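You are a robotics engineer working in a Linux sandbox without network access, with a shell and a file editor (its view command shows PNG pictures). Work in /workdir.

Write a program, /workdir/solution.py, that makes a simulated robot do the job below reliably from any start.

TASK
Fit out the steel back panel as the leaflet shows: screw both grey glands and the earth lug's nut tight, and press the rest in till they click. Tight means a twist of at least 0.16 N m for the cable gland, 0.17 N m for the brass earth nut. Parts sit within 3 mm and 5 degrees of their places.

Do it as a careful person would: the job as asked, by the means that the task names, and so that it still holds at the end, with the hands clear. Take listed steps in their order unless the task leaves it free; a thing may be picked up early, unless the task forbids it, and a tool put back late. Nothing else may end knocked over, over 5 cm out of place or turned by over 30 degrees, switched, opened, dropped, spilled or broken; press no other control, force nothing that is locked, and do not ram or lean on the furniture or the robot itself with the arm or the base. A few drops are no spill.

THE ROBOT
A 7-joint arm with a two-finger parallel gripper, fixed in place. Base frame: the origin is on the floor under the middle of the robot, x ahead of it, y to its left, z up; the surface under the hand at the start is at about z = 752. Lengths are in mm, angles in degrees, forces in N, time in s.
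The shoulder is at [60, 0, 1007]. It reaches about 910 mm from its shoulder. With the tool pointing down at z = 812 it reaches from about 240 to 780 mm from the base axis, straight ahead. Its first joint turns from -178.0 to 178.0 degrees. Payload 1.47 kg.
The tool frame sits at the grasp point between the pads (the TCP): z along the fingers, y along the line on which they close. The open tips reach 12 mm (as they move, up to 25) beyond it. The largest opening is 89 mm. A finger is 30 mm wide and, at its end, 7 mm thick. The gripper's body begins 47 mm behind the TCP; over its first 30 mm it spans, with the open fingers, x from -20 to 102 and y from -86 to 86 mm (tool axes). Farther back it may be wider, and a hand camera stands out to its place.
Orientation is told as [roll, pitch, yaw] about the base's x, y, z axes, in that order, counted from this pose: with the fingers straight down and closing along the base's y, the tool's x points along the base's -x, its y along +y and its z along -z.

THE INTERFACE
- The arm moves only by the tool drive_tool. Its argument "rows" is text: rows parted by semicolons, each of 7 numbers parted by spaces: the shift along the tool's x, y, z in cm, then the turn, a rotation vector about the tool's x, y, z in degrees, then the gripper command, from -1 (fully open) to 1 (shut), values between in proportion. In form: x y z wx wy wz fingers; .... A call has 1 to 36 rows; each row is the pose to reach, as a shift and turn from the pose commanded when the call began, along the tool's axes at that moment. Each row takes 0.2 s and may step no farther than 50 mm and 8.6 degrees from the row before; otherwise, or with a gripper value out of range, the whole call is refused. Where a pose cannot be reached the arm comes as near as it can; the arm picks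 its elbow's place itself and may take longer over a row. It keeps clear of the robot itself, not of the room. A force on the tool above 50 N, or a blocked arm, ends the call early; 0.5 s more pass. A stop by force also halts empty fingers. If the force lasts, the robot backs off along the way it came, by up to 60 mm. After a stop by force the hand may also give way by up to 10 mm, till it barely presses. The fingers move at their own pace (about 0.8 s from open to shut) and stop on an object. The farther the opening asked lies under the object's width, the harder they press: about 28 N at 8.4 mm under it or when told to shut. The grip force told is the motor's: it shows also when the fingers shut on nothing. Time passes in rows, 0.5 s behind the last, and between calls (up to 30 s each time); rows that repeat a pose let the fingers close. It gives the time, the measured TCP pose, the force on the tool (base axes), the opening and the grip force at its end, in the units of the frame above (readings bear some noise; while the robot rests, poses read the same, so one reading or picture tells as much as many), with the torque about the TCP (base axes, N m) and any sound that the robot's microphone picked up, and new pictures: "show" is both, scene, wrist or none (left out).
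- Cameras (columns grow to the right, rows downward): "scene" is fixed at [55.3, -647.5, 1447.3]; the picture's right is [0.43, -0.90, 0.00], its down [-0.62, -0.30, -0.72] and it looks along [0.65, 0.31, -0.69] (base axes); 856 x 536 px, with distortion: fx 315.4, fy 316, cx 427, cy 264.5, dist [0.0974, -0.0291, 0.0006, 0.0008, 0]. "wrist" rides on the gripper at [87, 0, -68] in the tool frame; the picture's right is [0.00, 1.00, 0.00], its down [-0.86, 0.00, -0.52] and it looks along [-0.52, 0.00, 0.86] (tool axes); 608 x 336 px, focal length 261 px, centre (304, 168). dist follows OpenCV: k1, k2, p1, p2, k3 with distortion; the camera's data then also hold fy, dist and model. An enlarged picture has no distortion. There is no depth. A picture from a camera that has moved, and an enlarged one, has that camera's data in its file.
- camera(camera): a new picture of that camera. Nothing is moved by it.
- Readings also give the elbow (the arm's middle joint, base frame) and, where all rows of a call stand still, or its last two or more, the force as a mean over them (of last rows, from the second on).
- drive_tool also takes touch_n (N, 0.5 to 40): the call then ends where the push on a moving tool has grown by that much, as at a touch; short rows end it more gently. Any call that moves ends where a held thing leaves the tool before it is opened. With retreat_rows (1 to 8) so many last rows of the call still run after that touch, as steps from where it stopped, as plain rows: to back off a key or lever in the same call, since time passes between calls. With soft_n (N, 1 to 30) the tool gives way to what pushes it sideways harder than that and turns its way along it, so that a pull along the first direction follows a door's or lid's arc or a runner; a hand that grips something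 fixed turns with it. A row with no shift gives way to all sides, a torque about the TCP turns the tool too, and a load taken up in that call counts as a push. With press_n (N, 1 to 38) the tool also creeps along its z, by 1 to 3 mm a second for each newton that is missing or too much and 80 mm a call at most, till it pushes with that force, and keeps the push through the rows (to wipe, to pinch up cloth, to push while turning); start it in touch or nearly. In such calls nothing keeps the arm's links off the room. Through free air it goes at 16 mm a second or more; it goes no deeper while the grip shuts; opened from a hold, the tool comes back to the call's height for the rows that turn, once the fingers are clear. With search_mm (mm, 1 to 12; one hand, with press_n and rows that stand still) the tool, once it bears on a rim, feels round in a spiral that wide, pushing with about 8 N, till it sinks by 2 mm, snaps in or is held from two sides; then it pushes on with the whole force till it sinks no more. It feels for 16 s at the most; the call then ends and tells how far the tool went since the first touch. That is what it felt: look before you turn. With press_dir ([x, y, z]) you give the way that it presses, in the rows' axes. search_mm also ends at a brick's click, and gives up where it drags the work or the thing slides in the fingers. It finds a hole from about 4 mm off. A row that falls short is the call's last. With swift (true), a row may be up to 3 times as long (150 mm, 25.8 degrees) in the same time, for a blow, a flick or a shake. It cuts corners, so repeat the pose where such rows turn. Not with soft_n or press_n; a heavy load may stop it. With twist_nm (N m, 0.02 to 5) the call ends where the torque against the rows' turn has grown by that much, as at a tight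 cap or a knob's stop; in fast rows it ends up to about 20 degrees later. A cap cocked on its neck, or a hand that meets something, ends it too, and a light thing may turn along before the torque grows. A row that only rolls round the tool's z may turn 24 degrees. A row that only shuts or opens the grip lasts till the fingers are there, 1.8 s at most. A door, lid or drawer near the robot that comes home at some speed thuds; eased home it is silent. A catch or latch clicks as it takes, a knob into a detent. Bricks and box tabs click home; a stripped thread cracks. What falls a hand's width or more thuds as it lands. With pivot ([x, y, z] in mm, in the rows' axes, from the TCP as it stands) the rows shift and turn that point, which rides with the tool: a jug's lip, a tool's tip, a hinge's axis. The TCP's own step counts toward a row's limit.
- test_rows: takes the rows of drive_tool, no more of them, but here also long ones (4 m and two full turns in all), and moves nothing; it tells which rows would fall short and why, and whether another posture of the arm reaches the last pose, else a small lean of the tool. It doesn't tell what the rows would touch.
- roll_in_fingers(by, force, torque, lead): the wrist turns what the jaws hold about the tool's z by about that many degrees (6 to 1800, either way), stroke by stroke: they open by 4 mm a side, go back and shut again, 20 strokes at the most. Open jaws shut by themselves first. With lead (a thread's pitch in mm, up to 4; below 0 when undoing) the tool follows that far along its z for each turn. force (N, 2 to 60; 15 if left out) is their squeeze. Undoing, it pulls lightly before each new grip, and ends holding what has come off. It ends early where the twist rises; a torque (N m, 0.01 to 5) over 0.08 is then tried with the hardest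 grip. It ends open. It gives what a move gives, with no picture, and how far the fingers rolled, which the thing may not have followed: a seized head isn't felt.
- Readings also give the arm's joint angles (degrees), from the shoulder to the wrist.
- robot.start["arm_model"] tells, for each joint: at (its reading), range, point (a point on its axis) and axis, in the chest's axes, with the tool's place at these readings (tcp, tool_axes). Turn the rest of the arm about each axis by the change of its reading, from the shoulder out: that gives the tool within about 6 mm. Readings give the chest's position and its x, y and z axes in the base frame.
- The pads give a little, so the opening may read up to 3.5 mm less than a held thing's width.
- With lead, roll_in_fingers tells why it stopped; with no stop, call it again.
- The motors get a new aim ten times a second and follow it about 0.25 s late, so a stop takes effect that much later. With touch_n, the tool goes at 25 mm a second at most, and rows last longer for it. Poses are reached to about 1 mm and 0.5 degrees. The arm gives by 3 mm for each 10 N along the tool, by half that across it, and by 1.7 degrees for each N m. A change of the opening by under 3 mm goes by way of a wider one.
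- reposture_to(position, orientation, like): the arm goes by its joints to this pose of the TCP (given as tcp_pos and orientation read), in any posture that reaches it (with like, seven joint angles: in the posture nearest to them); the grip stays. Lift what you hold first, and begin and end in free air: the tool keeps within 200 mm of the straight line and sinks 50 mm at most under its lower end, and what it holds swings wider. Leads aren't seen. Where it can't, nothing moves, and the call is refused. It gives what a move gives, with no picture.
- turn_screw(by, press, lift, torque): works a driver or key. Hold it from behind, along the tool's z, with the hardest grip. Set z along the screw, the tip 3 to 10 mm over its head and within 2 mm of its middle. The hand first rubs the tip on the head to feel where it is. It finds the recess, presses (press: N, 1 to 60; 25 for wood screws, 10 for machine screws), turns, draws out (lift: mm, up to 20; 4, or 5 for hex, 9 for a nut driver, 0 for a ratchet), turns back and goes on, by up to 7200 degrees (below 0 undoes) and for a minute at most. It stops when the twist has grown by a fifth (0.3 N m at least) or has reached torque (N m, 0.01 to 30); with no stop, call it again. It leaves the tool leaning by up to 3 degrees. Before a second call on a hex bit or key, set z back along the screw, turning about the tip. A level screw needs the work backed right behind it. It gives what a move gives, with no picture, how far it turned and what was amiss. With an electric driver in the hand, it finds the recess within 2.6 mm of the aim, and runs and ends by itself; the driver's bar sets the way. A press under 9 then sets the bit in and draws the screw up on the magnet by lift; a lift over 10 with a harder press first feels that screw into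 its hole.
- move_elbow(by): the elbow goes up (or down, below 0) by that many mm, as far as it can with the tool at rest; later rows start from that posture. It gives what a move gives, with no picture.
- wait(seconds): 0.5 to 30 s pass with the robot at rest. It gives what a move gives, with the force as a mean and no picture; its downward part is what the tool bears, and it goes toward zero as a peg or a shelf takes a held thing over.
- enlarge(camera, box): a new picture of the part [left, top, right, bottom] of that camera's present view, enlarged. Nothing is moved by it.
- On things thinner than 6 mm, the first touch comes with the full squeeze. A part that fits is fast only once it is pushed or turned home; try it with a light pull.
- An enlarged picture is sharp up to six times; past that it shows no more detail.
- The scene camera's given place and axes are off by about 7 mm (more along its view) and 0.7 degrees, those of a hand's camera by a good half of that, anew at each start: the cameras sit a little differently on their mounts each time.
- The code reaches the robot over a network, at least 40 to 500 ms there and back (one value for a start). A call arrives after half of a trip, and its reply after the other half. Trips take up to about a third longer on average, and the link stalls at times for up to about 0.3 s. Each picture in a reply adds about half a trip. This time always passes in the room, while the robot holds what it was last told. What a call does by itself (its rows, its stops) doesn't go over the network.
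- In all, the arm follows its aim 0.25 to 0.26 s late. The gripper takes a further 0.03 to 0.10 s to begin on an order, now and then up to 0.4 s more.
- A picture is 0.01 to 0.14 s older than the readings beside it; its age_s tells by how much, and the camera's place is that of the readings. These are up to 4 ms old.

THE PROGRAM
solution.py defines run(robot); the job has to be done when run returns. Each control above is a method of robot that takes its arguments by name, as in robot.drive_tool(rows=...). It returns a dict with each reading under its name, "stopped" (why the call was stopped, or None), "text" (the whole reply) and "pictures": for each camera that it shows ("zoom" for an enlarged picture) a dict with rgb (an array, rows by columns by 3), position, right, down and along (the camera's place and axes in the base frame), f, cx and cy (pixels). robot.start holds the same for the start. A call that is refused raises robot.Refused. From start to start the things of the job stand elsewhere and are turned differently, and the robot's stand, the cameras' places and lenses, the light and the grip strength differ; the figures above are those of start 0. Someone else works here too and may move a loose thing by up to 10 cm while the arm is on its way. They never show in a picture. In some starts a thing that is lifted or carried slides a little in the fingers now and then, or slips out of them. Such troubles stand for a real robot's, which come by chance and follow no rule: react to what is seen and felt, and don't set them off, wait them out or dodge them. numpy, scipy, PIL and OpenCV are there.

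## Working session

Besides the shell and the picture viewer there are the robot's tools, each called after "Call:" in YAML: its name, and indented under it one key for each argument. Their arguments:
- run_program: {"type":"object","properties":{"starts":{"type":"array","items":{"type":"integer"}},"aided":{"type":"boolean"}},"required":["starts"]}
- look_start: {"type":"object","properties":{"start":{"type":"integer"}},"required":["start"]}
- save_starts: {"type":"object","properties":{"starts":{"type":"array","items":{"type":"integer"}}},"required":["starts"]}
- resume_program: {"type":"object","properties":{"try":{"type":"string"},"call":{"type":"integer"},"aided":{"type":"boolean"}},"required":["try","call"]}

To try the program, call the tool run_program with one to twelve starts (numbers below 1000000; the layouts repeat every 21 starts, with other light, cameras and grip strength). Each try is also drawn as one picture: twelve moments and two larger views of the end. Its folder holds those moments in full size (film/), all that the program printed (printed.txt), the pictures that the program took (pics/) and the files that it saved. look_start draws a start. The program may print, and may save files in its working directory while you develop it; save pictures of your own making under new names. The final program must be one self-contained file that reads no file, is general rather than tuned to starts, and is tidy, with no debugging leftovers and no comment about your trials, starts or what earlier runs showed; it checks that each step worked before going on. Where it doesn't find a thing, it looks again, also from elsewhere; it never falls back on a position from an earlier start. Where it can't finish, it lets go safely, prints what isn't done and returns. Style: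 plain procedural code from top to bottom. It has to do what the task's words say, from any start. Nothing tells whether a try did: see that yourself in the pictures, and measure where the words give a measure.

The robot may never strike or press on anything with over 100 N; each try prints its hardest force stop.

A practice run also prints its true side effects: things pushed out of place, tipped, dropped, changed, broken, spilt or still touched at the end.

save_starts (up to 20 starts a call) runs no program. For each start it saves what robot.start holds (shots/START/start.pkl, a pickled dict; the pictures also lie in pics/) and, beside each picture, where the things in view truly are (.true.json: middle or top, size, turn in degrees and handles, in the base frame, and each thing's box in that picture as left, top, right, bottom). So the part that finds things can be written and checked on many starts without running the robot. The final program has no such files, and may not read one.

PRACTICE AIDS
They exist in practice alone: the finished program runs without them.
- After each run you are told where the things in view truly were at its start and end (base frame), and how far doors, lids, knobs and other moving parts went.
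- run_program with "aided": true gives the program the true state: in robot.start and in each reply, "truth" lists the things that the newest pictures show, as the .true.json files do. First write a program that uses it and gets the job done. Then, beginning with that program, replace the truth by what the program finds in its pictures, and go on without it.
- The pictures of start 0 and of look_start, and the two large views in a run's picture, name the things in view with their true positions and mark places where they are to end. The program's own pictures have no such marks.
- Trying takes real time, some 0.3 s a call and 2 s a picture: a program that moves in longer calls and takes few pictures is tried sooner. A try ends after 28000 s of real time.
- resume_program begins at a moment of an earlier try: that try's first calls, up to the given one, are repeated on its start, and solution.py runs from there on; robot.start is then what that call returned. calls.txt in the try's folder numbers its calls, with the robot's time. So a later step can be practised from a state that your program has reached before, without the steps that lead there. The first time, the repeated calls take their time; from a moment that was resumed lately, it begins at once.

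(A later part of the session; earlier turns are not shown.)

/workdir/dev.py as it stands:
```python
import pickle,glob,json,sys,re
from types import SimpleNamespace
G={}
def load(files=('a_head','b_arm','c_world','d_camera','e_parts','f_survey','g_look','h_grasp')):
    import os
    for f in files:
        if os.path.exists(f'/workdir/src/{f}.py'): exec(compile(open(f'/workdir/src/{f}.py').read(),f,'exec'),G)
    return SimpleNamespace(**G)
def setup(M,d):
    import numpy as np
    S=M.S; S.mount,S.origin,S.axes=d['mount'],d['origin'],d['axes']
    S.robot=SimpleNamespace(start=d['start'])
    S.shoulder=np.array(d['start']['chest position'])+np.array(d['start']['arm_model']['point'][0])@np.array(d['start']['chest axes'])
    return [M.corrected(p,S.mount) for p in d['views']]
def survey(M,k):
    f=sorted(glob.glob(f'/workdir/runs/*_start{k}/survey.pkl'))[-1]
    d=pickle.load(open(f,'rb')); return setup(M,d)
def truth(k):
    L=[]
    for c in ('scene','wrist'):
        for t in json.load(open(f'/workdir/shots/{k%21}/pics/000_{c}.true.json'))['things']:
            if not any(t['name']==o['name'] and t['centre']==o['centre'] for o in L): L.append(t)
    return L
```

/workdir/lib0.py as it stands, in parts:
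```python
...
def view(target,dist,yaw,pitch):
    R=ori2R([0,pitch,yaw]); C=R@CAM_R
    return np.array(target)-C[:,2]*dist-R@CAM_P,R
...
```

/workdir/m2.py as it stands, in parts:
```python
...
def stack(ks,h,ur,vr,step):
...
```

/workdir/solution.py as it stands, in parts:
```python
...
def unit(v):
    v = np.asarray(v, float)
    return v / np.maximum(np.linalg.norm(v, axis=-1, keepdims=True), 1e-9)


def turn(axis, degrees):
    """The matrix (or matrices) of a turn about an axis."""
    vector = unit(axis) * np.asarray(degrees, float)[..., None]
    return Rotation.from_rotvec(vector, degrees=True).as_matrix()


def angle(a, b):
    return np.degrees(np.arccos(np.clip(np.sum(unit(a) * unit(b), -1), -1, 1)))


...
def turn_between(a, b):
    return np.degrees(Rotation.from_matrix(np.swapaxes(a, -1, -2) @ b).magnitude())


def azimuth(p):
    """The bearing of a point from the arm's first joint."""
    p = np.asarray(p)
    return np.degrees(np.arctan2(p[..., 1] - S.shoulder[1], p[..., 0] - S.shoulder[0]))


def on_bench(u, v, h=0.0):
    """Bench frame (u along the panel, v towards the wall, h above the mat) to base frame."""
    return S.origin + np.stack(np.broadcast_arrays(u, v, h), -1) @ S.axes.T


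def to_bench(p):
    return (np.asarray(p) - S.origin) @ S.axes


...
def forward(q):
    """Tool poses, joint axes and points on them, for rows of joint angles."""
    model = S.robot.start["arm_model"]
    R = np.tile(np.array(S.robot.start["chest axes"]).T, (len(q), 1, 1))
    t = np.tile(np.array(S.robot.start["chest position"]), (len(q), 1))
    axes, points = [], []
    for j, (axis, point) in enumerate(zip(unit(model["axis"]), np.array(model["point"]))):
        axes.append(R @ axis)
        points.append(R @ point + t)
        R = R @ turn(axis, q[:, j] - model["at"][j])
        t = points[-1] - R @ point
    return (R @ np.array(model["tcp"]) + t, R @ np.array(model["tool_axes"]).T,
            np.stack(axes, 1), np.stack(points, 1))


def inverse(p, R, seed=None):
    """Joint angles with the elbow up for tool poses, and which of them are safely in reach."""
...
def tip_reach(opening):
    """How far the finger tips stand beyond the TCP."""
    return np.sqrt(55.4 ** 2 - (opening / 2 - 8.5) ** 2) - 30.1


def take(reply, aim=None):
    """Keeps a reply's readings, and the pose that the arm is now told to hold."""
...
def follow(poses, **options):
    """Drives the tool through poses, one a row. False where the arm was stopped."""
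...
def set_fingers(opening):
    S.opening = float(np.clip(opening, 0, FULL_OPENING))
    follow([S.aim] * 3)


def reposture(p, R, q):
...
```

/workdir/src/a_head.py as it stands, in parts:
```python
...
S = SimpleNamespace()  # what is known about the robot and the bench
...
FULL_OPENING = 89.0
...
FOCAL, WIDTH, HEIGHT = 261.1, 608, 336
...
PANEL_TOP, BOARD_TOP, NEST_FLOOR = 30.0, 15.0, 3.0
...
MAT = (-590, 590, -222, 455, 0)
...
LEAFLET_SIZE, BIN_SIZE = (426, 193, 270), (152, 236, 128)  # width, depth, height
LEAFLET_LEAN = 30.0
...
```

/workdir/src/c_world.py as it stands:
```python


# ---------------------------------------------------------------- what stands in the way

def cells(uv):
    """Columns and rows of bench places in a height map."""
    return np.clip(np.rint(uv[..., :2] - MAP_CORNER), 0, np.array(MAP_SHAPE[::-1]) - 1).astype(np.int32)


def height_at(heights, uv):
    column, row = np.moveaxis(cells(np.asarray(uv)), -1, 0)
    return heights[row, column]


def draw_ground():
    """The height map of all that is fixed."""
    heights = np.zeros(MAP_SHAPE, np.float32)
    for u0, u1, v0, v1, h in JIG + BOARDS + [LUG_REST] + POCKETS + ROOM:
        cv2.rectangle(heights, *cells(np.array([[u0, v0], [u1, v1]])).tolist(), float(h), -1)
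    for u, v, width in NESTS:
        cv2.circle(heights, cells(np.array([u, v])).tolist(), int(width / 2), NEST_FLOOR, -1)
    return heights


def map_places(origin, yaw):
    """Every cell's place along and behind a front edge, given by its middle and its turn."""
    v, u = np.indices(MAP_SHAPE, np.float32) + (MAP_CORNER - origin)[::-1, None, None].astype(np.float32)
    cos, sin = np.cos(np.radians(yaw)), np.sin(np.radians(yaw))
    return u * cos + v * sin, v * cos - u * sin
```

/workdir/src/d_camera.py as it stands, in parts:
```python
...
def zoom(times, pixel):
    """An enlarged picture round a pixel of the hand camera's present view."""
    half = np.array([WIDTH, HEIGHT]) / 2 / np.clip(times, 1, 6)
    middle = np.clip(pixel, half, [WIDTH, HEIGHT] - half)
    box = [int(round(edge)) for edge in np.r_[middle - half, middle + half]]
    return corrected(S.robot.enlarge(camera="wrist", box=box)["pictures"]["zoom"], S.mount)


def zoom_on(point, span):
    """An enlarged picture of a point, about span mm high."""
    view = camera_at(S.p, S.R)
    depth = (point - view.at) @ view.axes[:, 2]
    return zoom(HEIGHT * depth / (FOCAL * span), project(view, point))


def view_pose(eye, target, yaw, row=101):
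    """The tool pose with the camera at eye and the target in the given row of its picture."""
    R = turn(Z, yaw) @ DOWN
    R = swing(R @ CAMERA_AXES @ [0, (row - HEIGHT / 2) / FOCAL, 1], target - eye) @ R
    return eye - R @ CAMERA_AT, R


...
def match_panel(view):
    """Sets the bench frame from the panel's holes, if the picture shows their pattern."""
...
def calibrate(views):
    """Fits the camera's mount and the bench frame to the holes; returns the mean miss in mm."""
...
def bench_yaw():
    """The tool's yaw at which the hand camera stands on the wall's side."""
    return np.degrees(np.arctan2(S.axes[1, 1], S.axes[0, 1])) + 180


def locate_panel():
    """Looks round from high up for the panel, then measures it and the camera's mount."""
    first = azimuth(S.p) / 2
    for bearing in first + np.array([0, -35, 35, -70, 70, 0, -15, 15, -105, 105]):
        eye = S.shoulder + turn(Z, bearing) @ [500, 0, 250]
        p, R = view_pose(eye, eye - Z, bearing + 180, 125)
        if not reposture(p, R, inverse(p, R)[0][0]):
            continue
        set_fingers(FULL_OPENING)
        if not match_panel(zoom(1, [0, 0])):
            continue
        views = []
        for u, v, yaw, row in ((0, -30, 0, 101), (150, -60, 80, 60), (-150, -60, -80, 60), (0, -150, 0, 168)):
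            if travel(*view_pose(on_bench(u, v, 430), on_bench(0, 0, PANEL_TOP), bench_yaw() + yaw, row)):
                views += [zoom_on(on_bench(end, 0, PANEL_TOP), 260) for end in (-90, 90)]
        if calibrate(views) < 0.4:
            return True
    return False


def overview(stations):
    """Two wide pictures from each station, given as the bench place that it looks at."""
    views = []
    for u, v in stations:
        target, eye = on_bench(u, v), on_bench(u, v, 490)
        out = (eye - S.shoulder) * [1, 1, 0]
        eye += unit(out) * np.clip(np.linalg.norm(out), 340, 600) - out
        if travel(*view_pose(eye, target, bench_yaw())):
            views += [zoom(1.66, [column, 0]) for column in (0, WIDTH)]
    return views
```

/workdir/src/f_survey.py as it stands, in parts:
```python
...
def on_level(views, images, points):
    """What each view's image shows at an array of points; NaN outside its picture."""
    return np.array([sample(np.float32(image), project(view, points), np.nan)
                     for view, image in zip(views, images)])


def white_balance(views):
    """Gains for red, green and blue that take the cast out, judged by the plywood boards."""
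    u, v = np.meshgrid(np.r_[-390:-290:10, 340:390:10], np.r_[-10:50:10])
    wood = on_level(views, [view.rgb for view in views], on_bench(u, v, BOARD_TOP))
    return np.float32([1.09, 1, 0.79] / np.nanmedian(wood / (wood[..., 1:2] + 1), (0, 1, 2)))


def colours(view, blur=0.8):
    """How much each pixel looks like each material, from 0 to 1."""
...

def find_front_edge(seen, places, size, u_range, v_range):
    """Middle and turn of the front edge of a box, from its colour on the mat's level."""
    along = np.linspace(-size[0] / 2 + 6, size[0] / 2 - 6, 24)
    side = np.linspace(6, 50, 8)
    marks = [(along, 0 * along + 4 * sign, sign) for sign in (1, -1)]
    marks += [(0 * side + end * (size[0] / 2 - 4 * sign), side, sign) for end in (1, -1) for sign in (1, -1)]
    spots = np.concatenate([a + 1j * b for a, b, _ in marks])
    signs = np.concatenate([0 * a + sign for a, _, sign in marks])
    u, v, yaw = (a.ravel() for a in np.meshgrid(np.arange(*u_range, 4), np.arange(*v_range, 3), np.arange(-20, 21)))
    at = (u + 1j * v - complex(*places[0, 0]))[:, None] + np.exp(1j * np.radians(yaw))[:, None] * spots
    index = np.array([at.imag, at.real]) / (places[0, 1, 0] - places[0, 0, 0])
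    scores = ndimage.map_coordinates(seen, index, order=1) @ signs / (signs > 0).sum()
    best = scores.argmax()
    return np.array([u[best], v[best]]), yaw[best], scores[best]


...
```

```bash
cd /workdir && cat >> src/c_world.py <<'E'


def update_world(without=None):
    """Height maps of everything but one part, grown by each of the margins."""
    S.heights = np.maximum(S.ground, S.furniture)
    for part in S.parts:
        if part is not without and part.solid:
            for points in outline_of(part):
                hull = cv2.convexHull(cells(points))
                left, top, width, height = cv2.boundingRect(hull)
                patch = S.heights[top:top + height, left:left + width]
                cover = cv2.fillConvexPoly(np.zeros_like(patch), hull - [left, top], float(points[:, 2].max()))
                np.maximum(patch, cover, out=patch)
    S.grown = [cv2.dilate(S.heights, cv2.getStructuringElement(cv2.MORPH_ELLIPSE, (2 * m + 1,) * 2))
               for m in MARGINS]


def outline_of(part):
    """A part's convex pieces in the bench frame; a wide post while its pose isn't known."""
    if part.kind:
        return [to_bench(part.p + piece.points @ part.R.T) for piece in KINDS[part.kind].pieces]
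    return [to_bench(part.p) + ring(60 if part.width > 45 else 21, 22)]


def box_points(xs, ys, zs, spacing):
    """Points all over the faces of a box."""
    grid = np.stack(np.meshgrid(*[np.linspace(a, b, int(np.ceil(abs(b - a) / spacing)) + 1)
                                  for a, b in (xs, ys, zs)], indexing="ij"), -1)
    inner = np.zeros(grid.shape[:3], bool)
    inner[1:-1, 1:-1, 1:-1] = True
    return grid[~inner]


def hand_points(opening):
    """Points on the fingers and on the rest of the hand, in the tool frame."""
    y, z = opening / 2, tip_reach(opening)
    finger = np.vstack([box_points((-15, 15), (y, y + 7), (z - 12, z), 3.5),
                        box_points((-15, 15), (y, y + 7), (z - 38, z - 16), 7),
                        box_points((-8, 8), (y + 12.5, y + 12.5), (z - 42, z - 8), 5)])
    link = np.vstack([box_points((-13, 13), (min(y + out, 86),) * 2, (z - back - 12, z - back), 13)
                      for out, back in ((14, 42), (26, 50), (38, 59), (49, 67))])
    body = np.vstack([link, link * [1, -1, 1], box_points((-20, 30), (-51, 51), (-90, -47), 15),
                      box_points((-38, 38), (-45, 45), (-240, -100), 20),
                      box_points((-55, -31), (-17, 17), (-117, -81), 12),
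                      box_points((45, 110), (-35, 35), (-105, -60), 15)])
    return np.vstack([finger, finger * [1, -1, 1]]), body


def gap(p, R, points, heights):
    """For each pose, the least height of points in the tool frame over a height map."""
    places = to_bench(p)[:, None] + points @ (R.transpose(0, 2, 1) @ S.axes)
    return (places[..., 2] - height_at(heights, places)).min(1)


def arm_clear(q):
    """Whether the wrist and the forearm stay off the room, for rows of joint angles."""
    joints = to_bench(forward(q)[3])
    middles = np.stack([joints[:, 6], joints[:, 5], 0.7 * joints[:, 5] + 0.3 * joints[:, 3]], 1)
    places = middles[:, :, None] + np.vstack([ring(62, -25, 10), ring(35, -62, 6)])
    return (places[..., 2] > height_at(S.grown[-1], places)).all((1, 2))


def hand_clear(p, R, above=12.0):
    """Whether the hand as it is now, with what it holds, has room to pass through poses."""
    fingers, body = hand_points(S.opening if S.held is None else S.reply["opening"])
    if S.held is not None:
        fingers = np.vstack([fingers, S.held.p + KINDS[S.held.kind].points @ S.held.R.T])
    return (gap(p, R, fingers[::3], S.grown[-1]) > above) & (gap(p, R, body, S.grown[-1]) > 4)


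def joint_line(q0, q1):
    return np.linspace(q0, q1, int(np.abs(q1 - q0)[:6].max() / 1.5 + abs(q1 - q0)[6] / 10) + 2)


def travel(p, R):
    """Goes to a pose in free air by the joints, over the top where the direct way is barred."""
    (goal,), (reachable,) = inverse(p, R)
    if not reachable:
        return False
    start = np.array(S.reply["joint angles"])
    for rise, inward in ((0, 0), (35, 0), (80, 0.08), (150, 0.15), (260, 0.25), (340, 0.35)):
        ends = np.array([S.p, p])
        ends += rise * Z - inward * (ends - S.shoulder - [300, 0, 0]) * [1, 1, 0]
        over, fine = inverse(ends, [S.R, R])
        stops = [start, *over[fine & (rise > 0)], goal]
        way = np.vstack([joint_line(a, b) for a, b in zip(stops, stops[1:])])
        places, axes = forward(way)[:2]
        leaving = np.linalg.norm(places - S.p, axis=1) + 3 * turn_between(axes, S.R) < 20
        if np.all(leaving | (hand_clear(places, axes) & arm_clear(way))):
            break
    else:
        return False
    for a, b in zip(stops, stops[1:]):
        legs = np.linspace(a, b, int(np.abs(b - a)[:6].max() / 65) + 2)[1:]
        for q, place, axes in zip(legs, *forward(legs)[:2]):
            if not reposture(place, axes, q):
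                return False
    return follow([(p, R)])
E
python3 - <<'E'
s=open('/workdir/src/a_head.py').read()
s+="MARGINS = (2, 3, 5, 10)  # side room for the hand, from the least that will do to plenty\n"
open('/workdir/src/a_head.py','w').write(s)
s=open('/workdir/src/f_survey.py').read()
i=s.index('def find_front_edge')
s=s[:i]+'''def find_front_edge(seen, places, width, ends, u_range):
    """Middle, turn and clearness of a box's front edge, from its colour on the mat's level."""
    along, side = np.linspace(6 - width / 2, width / 2 - 6, 24), np.linspace(6, 60, 10)
    inner, outer = (np.concatenate([along + 1j * inset] + [end * (width / 2 - inset) + 1j * side for end in ends])
                    for inset in (4, -4))
    u, v, yaw = (a.ravel() for a in np.meshgrid(np.arange(*u_range, 4), np.arange(150, 330, 3), np.arange(-20, 21)))
    scores = 0
    for spots, sign in ((inner, 1), (outer, -1)):
        at = (u + 1j * v - complex(*places[0, 0]))[:, None] + np.exp(1j * np.radians(yaw))[:, None] * spots
        index = np.array([at.imag, at.real], np.float32) / (places[0, 1, 0] - places[0, 0, 0])
        scores = scores + sign * ndimage.map_coordinates(seen, index, order=1).mean(1)
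    best = scores.argmax()
    return np.array([u[best], v[best]]), yaw[best], scores[best]


def place_furniture(views, maps):
    """Puts the leaflet and the bin into the height map; False where one isn't made out."""
    places = np.stack(np.meshgrid(np.arange(-600.0, 600, 3), np.arange(100.0, 440, 3)), -1)
    points = on_bench(places[..., 0], places[..., 1], 1)
    white, yellow = (np.nan_to_num(np.fmin.reduce(on_level(views, [m[name] for m in maps], points)))
                     for name in ("white", "brass"))
    leaflet = find_front_edge(white, places, LEAFLET_SIZE[0], (-1, 1), (-100, 120))
    box = find_front_edge(yellow, places, BIN_SIZE[0], (-1,), (380, 540))
    along, behind = map_places(*leaflet[:2])
    slope = np.minimum((behind + 5) / np.tan(np.radians(LEAFLET_LEAN)), LEAFLET_SIZE[2])
    S.furniture = np.float32(np.where((np.abs(along) < LEAFLET_SIZE[0] / 2 + 4) & (behind > -5), slope, 0))
    along, behind = map_places(*box[:2])
    S.furniture[(along > -BIN_SIZE[0] / 2 - 10) & (behind > -8)] = BIN_SIZE[2]
    print("furniture", leaflet, box)  # DEV
    return min(leaflet[2], box[2]) > 0.3


def spot_parts(views, maps):
    """Places on the bench that show a part's colour, the clearest first."""
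    step = 2.0
    places = np.stack(np.meshgrid(np.arange(MAT[0] + 10, MAT[1] - 10, step), np.arange(MAT[2], MAT[3], step)), -1)
    ground = height_at(S.ground, places)
    points = on_bench(places[..., 0], places[..., 1], np.where(ndimage.maximum_filter(ground, 5) > 7, 22.0, 15.0))
    free = ndimage.maximum_filter(np.maximum(99 * height_at(S.furniture, places), ground), 3) < 20
    hollow = ndimage.maximum_filter(ground == NEST_FLOOR, 3)
    spots = []
    for colour in ("black", "white", "blue", "red", "green", "brass"):
        seen = np.sort(on_level(views, [m[colour] for m in maps], points), 0)
        rank = np.isfinite(seen).sum(0) // (5 if colour == "white" else 2)  # glare shows in some views only
        shown = np.nan_to_num(np.take_along_axis(seen, rank[None], 0)[0]) * free
        weight = 1 - 0.9 * (hollow & (colour == "black"))
        score = ndimage.gaussian_filter(shown * weight, 7 / step) / ndimage.gaussian_filter(weight, 7 / step)
        inside = ndimage.distance_transform_edt(ndimage.binary_closing(shown > 0.4, iterations=2)) * step
        score += 0.02 * ndimage.gaussian_filter(inside, 3)
        peaks = np.argwhere((score == ndimage.maximum_filter(score, 11)) & (score > 0.08) & free)
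        if colour == "white":
            score -= 3 * np.maximum(ndimage.gaussian_filter(shown, 30 / step) - 0.14, 0)
        for peak in sorted(map(tuple, peaks), key=lambda peak: -inside[peak]):
            if all(spot.colour != colour or np.linalg.norm(spot.p - points[peak]) > 0.8 * spot.width for spot in spots):
                spots.append(SimpleNamespace(colour=colour, kind=None, p=points[peak], R=None, score=score[peak],
                                             width=max(2 * inside[peak], 20), solid=score[peak] > 0.45))
    return sorted(spots, key=lambda spot: -spot.score)
'''
open('/workdir/src/f_survey.py','w').write(s)
E
cat > src/e_parts.py <<'E'


# ---------------------------------------------------------------- the parts' shapes

def ring(radius, z, sides=24):
    turns = np.arange(sides) * 2 * np.pi / sides
    return np.c_[radius * np.cos(turns), radius * np.sin(turns), np.full(sides, float(z))]
E
cat > src/g_look.py <<'E'


# ---------------------------------------------------------------- a close look

def in_sight(points, eyes):
    """Whether nothing in the height map stands between points and eyes."""
    start = to_bench(points)
    way = unit(to_bench(eyes) - start)
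    steps = np.array([1.5, 3, 5, 8, 12, 17, 24, 33, 45, 60, 85, 120, 160])
    places = start[..., None, :] + way[..., None, :] * steps[:, None]
    return (places[..., 2] > height_at(S.heights, places)).all(-1)


def viewpoints(target, count):
    """Tool poses from which the hand camera sees a point from well apart, in a handy order."""
    poses, eyes, costs = [], [], []
    for bearing in range(0, 360, 20):
        for slant, dear in ((42, 0), (28, 12), (54, 8)):
            eye = target + 195 * turn(Z, bearing) @ turn(Y, slant) @ Z
            for roll in (0, -50, 50, -110, 110, 180):
                poses.append(view_pose(eye, target, bearing + 180 + roll, 150))
                eyes.append(eye)
                costs.append(dear + abs(roll) / 10)
    p, R, eyes = np.array([pose[0] for pose in poses]), np.array([pose[1] for pose in poses]), np.array(eyes)
    q, usable = inverse(p, R)
    usable &= hand_clear(p, R, 20) & arm_clear(q) & in_sight(target + 8 * Z, eyes)
    costs = np.array(costs) + 15 * ~in_sight(target - 8 * Z, eyes) + 1000 * ~usable
    apart, now, chosen = np.full(len(p), 60.0), np.array(S.reply["joint angles"]), []
    for _ in range(count):
        best = np.argmin(costs - apart + np.abs(q - now).sum(1) / 25)
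        if usable[best]:
            chosen.append((p[best], R[best]))
        apart, now = np.minimum(apart, angle(eyes - target, eyes[best] - target)), q[best]
    return chosen
E
python3 - <<'E'
s=open('/workdir/src/d_camera.py').read()
i=s.index('def locate_panel')
s=s[:i]+'''def locate_panel():
    """Looks round from high up for the panel, then measures it and the camera's mount."""
    first = azimuth(S.p) / 2
    for bearing in first + np.array([0, -35, 35, -70, 70, 0, -15, 15, -105, 105]):
        eye = S.shoulder + turn(Z, bearing) @ [500, 0, 250]
        p, R = view_pose(eye, eye - Z, bearing + 180, 125)
        if not reposture(p, R, inverse(p, R)[0][0]):
            continue
        set_fingers(FULL_OPENING)
        if not match_panel(zoom(1, [0, 0])):
            continue
        views = []
        for u, v, h, yaw in ((0, -30, 430, 0), (150, -60, 430, 80), (110, -70, 230, 110), (0, -10, 240, 0),
                             (-110, -70, 230, -110), (-150, -60, 430, -80)):
            if travel(*view_pose(on_bench(u, v, h), on_bench(0, 0, PANEL_TOP), bench_yaw() + yaw, 125)):
                views += [zoom_on(on_bench(end, 0, PANEL_TOP), 230) for end in (-90, 90)]
        if calibrate(views) < 0.4:
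            S.dev_cal = [view.given for view in views]  # DEV
            return True
    return False


def overview(stations):
    """Two wide pictures from each station, given as the bench place that it looks at."""
    views = []
    for u, v in stations:
        target, eye = on_bench(u, v), on_bench(u, v, 490)
        out = (eye - S.shoulder) * [1, 1, 0]
        eye += unit(out) * np.clip(np.linalg.norm(out), 340, 600) - out
        if travel(*view_pose(eye, target, bench_yaw())):
            views += [zoom(1.66, [column, 0]) for column in (0, WIDTH)]
    return views
'''
open('/workdir/src/d_camera.py','w').write(s)
E
cat > e1.py <<'E'
import pickle,time
def run(robot):
    S.robot,S.heard,S.opening,S.mount,S.held,S.parts=robot,[],FULL_OPENING,np.zeros(6),None,[]
    S.shoulder=np.array(robot.start['chest position'])+np.array(robot.start['arm_model']['point'][0])@np.array(robot.start['chest axes'])
    take(robot.start)
    S.ground=draw_ground(); S.furniture=np.float32(map_places(np.array([0,140]),0)[1]>0)*270
    update_world()
    ok=locate_panel()
    views=overview([(-420,-140),(-140,-140),(140,-140),(420,-140),(480,70),(200,70),(-200,70),(-480,70),(-380,270),(0,200),(380,270)])
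    pickle.dump(dict(mount=S.mount,origin=S.origin,axes=S.axes,views=[v.given for v in views],cal=S.dev_cal,start={k:v for k,v in robot.start.items() if k!='pictures'}),open('survey.pkl','wb'))
    S.balance=white_balance(views); maps=[colours(v) for v in views]
    place_furniture(views,maps); sp=spot_parts(views,maps)
    S.parts=[]
    for c,n in (('black',6),('white',5),('blue',3),('red',1),('green',1),('brass',1)): S.parts+=[s for s in sp if s.colour==c][:n]
    S.parts.append(SimpleNamespace(colour='lug',kind=None,p=on_bench(283,95,27),width=40,solid=False,score=1))
    out=[]; T={}; bad=0
    for part in sorted(S.parts,key=lambda s:to_bench(s.p)[0]):
        update_world(); 
        H=S.heights; update_world(part); vp=None
        S.heights,Hw=S.heights,S.heights; update_world(); S.heights=Hw
        L=[]; tr=[]
        for p,R in viewpoints(part.p,3):
            if travel(p,R):
                r=zoom_on(part.p,150 if part.width>40 else 80); L.append(r.given)
            else: bad+=1
        tr=S.robot.camera(camera='wrist').get('truth') if part.colour=='brass' else None
        out.append(dict(colour=part.colour,p=part.p,width=part.width,score=part.score,views=L,truth=tr))
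    pickle.dump(out,open('close.pkl','wb'))
    print('done',ok,S.origin.round(1),len(views),bad,[len(o['views']) for o in out if len(o['views'])<3])
E
cat > mk.sh <<'E'
cd /workdir; cat $(ls src/[a-z]_*.py) $1 > solution.py
E
sh mk.sh e1.py; cat > t_det.py <<'E'
import dev,numpy as np,cv2,sys,time
M=dev.load(); S=M.S; S.ground=M.draw_ground()
col={'buffer':'black','grille':'black','clip':'white','gland':'white','grommet':'blue','red':'red','green':'green','nut':'brass'}
N=dict(black=5,white=5,blue=3,red=1,green=1,brass=1)
for k in map(int,sys.argv[1:]):
    V=dev.survey(M,k); T=dev.truth(k); t=time.time()
    S.balance=M.white_balance(V); maps=[M.colours(v) for v in V]
    M.place_furniture(V,maps); sp=M.spot_parts(V,maps)
    s=f'{k}'
    for n in N:
        L=[x for x in sp if x.colour==n]
        tt=[(key,np.array(t['centre'])) for t in T for key in col if key in t['name'] and col[key]==n]
        for i,x in enumerate(L):
            d=min([np.linalg.norm((x.p-c)[:2]) for _,c in tt]+[99])
            if (d>15 and (i<N[n] or x.solid)) or (d<=15 and (i>=N[n]+(n=='black') or not x.solid)): s+=f' {n}#{i}{"?" if d>15 else "!"}({x.score:.2f},w{x.width:.0f},{M.to_bench(x.p)[0]:.0f},{M.to_bench(x.p)[1]:.0f})'
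    print(s)
import types
S.parts=sp[:16]; S.held=None; S.opening=89; S.reply=S.robot.start; t=time.time(); M.update_world(); print(time.time()-t); print(len(M.viewpoints(sp[3].p,3)),time.time()-t, [len(a) for a in M.hand_points(40)])
E
python3 t_det.py 0 3 9
```

```text
furniture (array([ 24, 222]), np.int64(11), np.float32(0.9015518)) (array([464, 231]), np.int64(-2), np.float32(0.80476743))
0 black#1?(1.34,w44,-332,84) brass#0?(0.81,w20,338,-22)
furniture (array([  4, 222]), np.int64(5), np.float32(0.8630574)) (array([468, 234]), np.int64(1), np.float32(0.88722855))
3 black#1?(1.34,w44,-338,86) white#5?(0.85,w20,-580,-94) white#6?(0.53,w28,562,48) brass#0?(0.84,w20,284,-150)
furniture (array([ 64, 198]), np.int64(-3), np.float32(0.89490724)) (array([468, 240]), np.int64(2), np.float32(0.89327157))
9 white#5?(0.48,w24,-564,-156) brass#0?(0.87,w22,196,134) brass#1?(0.62,w20,406,222)
0.11947274208068848
0 0.515697717666626 [452, 496]
```

```bash
cd /workdir && python3 - <<'E'
s=open('src/c_world.py').read()
i=s.index('def update_world'); j=s.index('def outline_of')
s=s[:i]+'''def draw_part(heights, part):
    for points in outline_of(part):
        hull = cv2.convexHull(cells(points))
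        left, top, width, height = cv2.boundingRect(hull)
        patch = heights[top:top + height, left:left + width]
        cover = cv2.fillConvexPoly(np.zeros_like(patch), hull - [left, top], float(points[:, 2].max()))
        np.maximum(patch, cover, out=patch)


def grow(heights, margin):
    return cv2.dilate(heights, cv2.getStructuringElement(cv2.MORPH_ELLIPSE, (2 * margin + 1,) * 2))


def update_world(target=None):
    """Height maps of all but a target part (plain and grown by each margin), and one for travel."""
    S.heights = np.maximum(S.ground, S.furniture)
    for part in S.parts:
        if part.solid and part is not target:
            draw_part(S.heights, part)
    S.grown = [grow(S.heights, margin) for margin in MARGINS]
    S.room = S.heights.copy()
    if target is not None:
        draw_part(S.room, target)
    S.room = grow(S.room, MARGINS[-1])


'''+s[j:]
s=s.replace("height_at(S.grown[-1], places)).all((1, 2))","height_at(S.room, places)).all((1, 2))").replace("fingers[::3], S.grown[-1])","fingers[::3], S.room)").replace("body, S.grown[-1]) > 4","body, S.room) > 4")
open('src/c_world.py','w').write(s)
s=open('src/f_survey.py').read()
s=s.replace('''    white, yellow = (np.nan_to_num(np.fmin.reduce(on_level(views, [m[name] for m in maps], points)))
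                     for name in ("white", "brass"))
''','''    white, yellow = (np.nan_to_num(np.fmin.reduce(on_level(views, images, points)))
                     for images in ([m["white"] for m in maps], [m["brass"] + m["white"] for m in maps]))
''')
s=s.replace('''    free = ndimage.maximum_filter(np.maximum(99 * height_at(S.furniture, places), ground), 3) < 20''','''    free = ndimage.maximum_filter(np.maximum(99 * height_at(S.furniture, places), ground), 3) < 20''')
open('src/f_survey.py','w').write(s)
s=open('e1.py').read()
s=s.replace('''        update_world(); 
        H=S.heights; update_world(part); vp=None
        S.heights,Hw=S.heights,S.heights; update_world(); S.heights=Hw
''','''        update_world(part)
''')
open('e1.py','w').write(s)
E
sed -i 's/M.update_world()/M.update_world(sp[3])/' t_det.py; python3 t_det.py 0 3 9; sh mk.sh e1.py
```

```text
furniture (array([ 24, 222]), np.int64(11), np.float32(0.9015518)) (array([468, 228]), np.int64(2), np.float32(0.8256337))
0 black#1?(1.34,w44,-332,84) brass#0?(0.81,w20,338,-22)
furniture (array([  4, 222]), np.int64(5), np.float32(0.8630574)) (array([468, 234]), np.int64(2), np.float32(0.7450105))
3 black#1?(1.34,w44,-338,86) white#5?(0.85,w20,-580,-94) white#6?(0.53,w28,562,48) brass#0?(0.84,w20,284,-150)
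furniture (array([ 64, 198]), np.int64(-3), np.float32(0.89490724)) (array([468, 240]), np.int64(3), np.float32(0.7046883))
9 white#5?(0.48,w24,-564,-156) brass#0?(0.87,w22,196,134) brass#1?(0.61,w20,406,222)
0.15420818328857422
3 0.4835929870605469 [452, 496]
```

```bash
cd /workdir && sed -i 's/S.furniture\[(along > -BIN_SIZE\[0\] \/ 2 - 10) & (behind > -8)\]/S.furniture[(along > -BIN_SIZE[0] \/ 2 - 10) \& (behind > -20)]/' src/f_survey.py && sed -i '/print("furniture"/d' src/f_survey.py && grep -n "behind > -20" src/f_survey.py && sh mk.sh e1.py
```

```text
66:    S.furniture[(along > -BIN_SIZE[0] / 2 - 10) & (behind > -20)] = BIN_SIZE[2]
```

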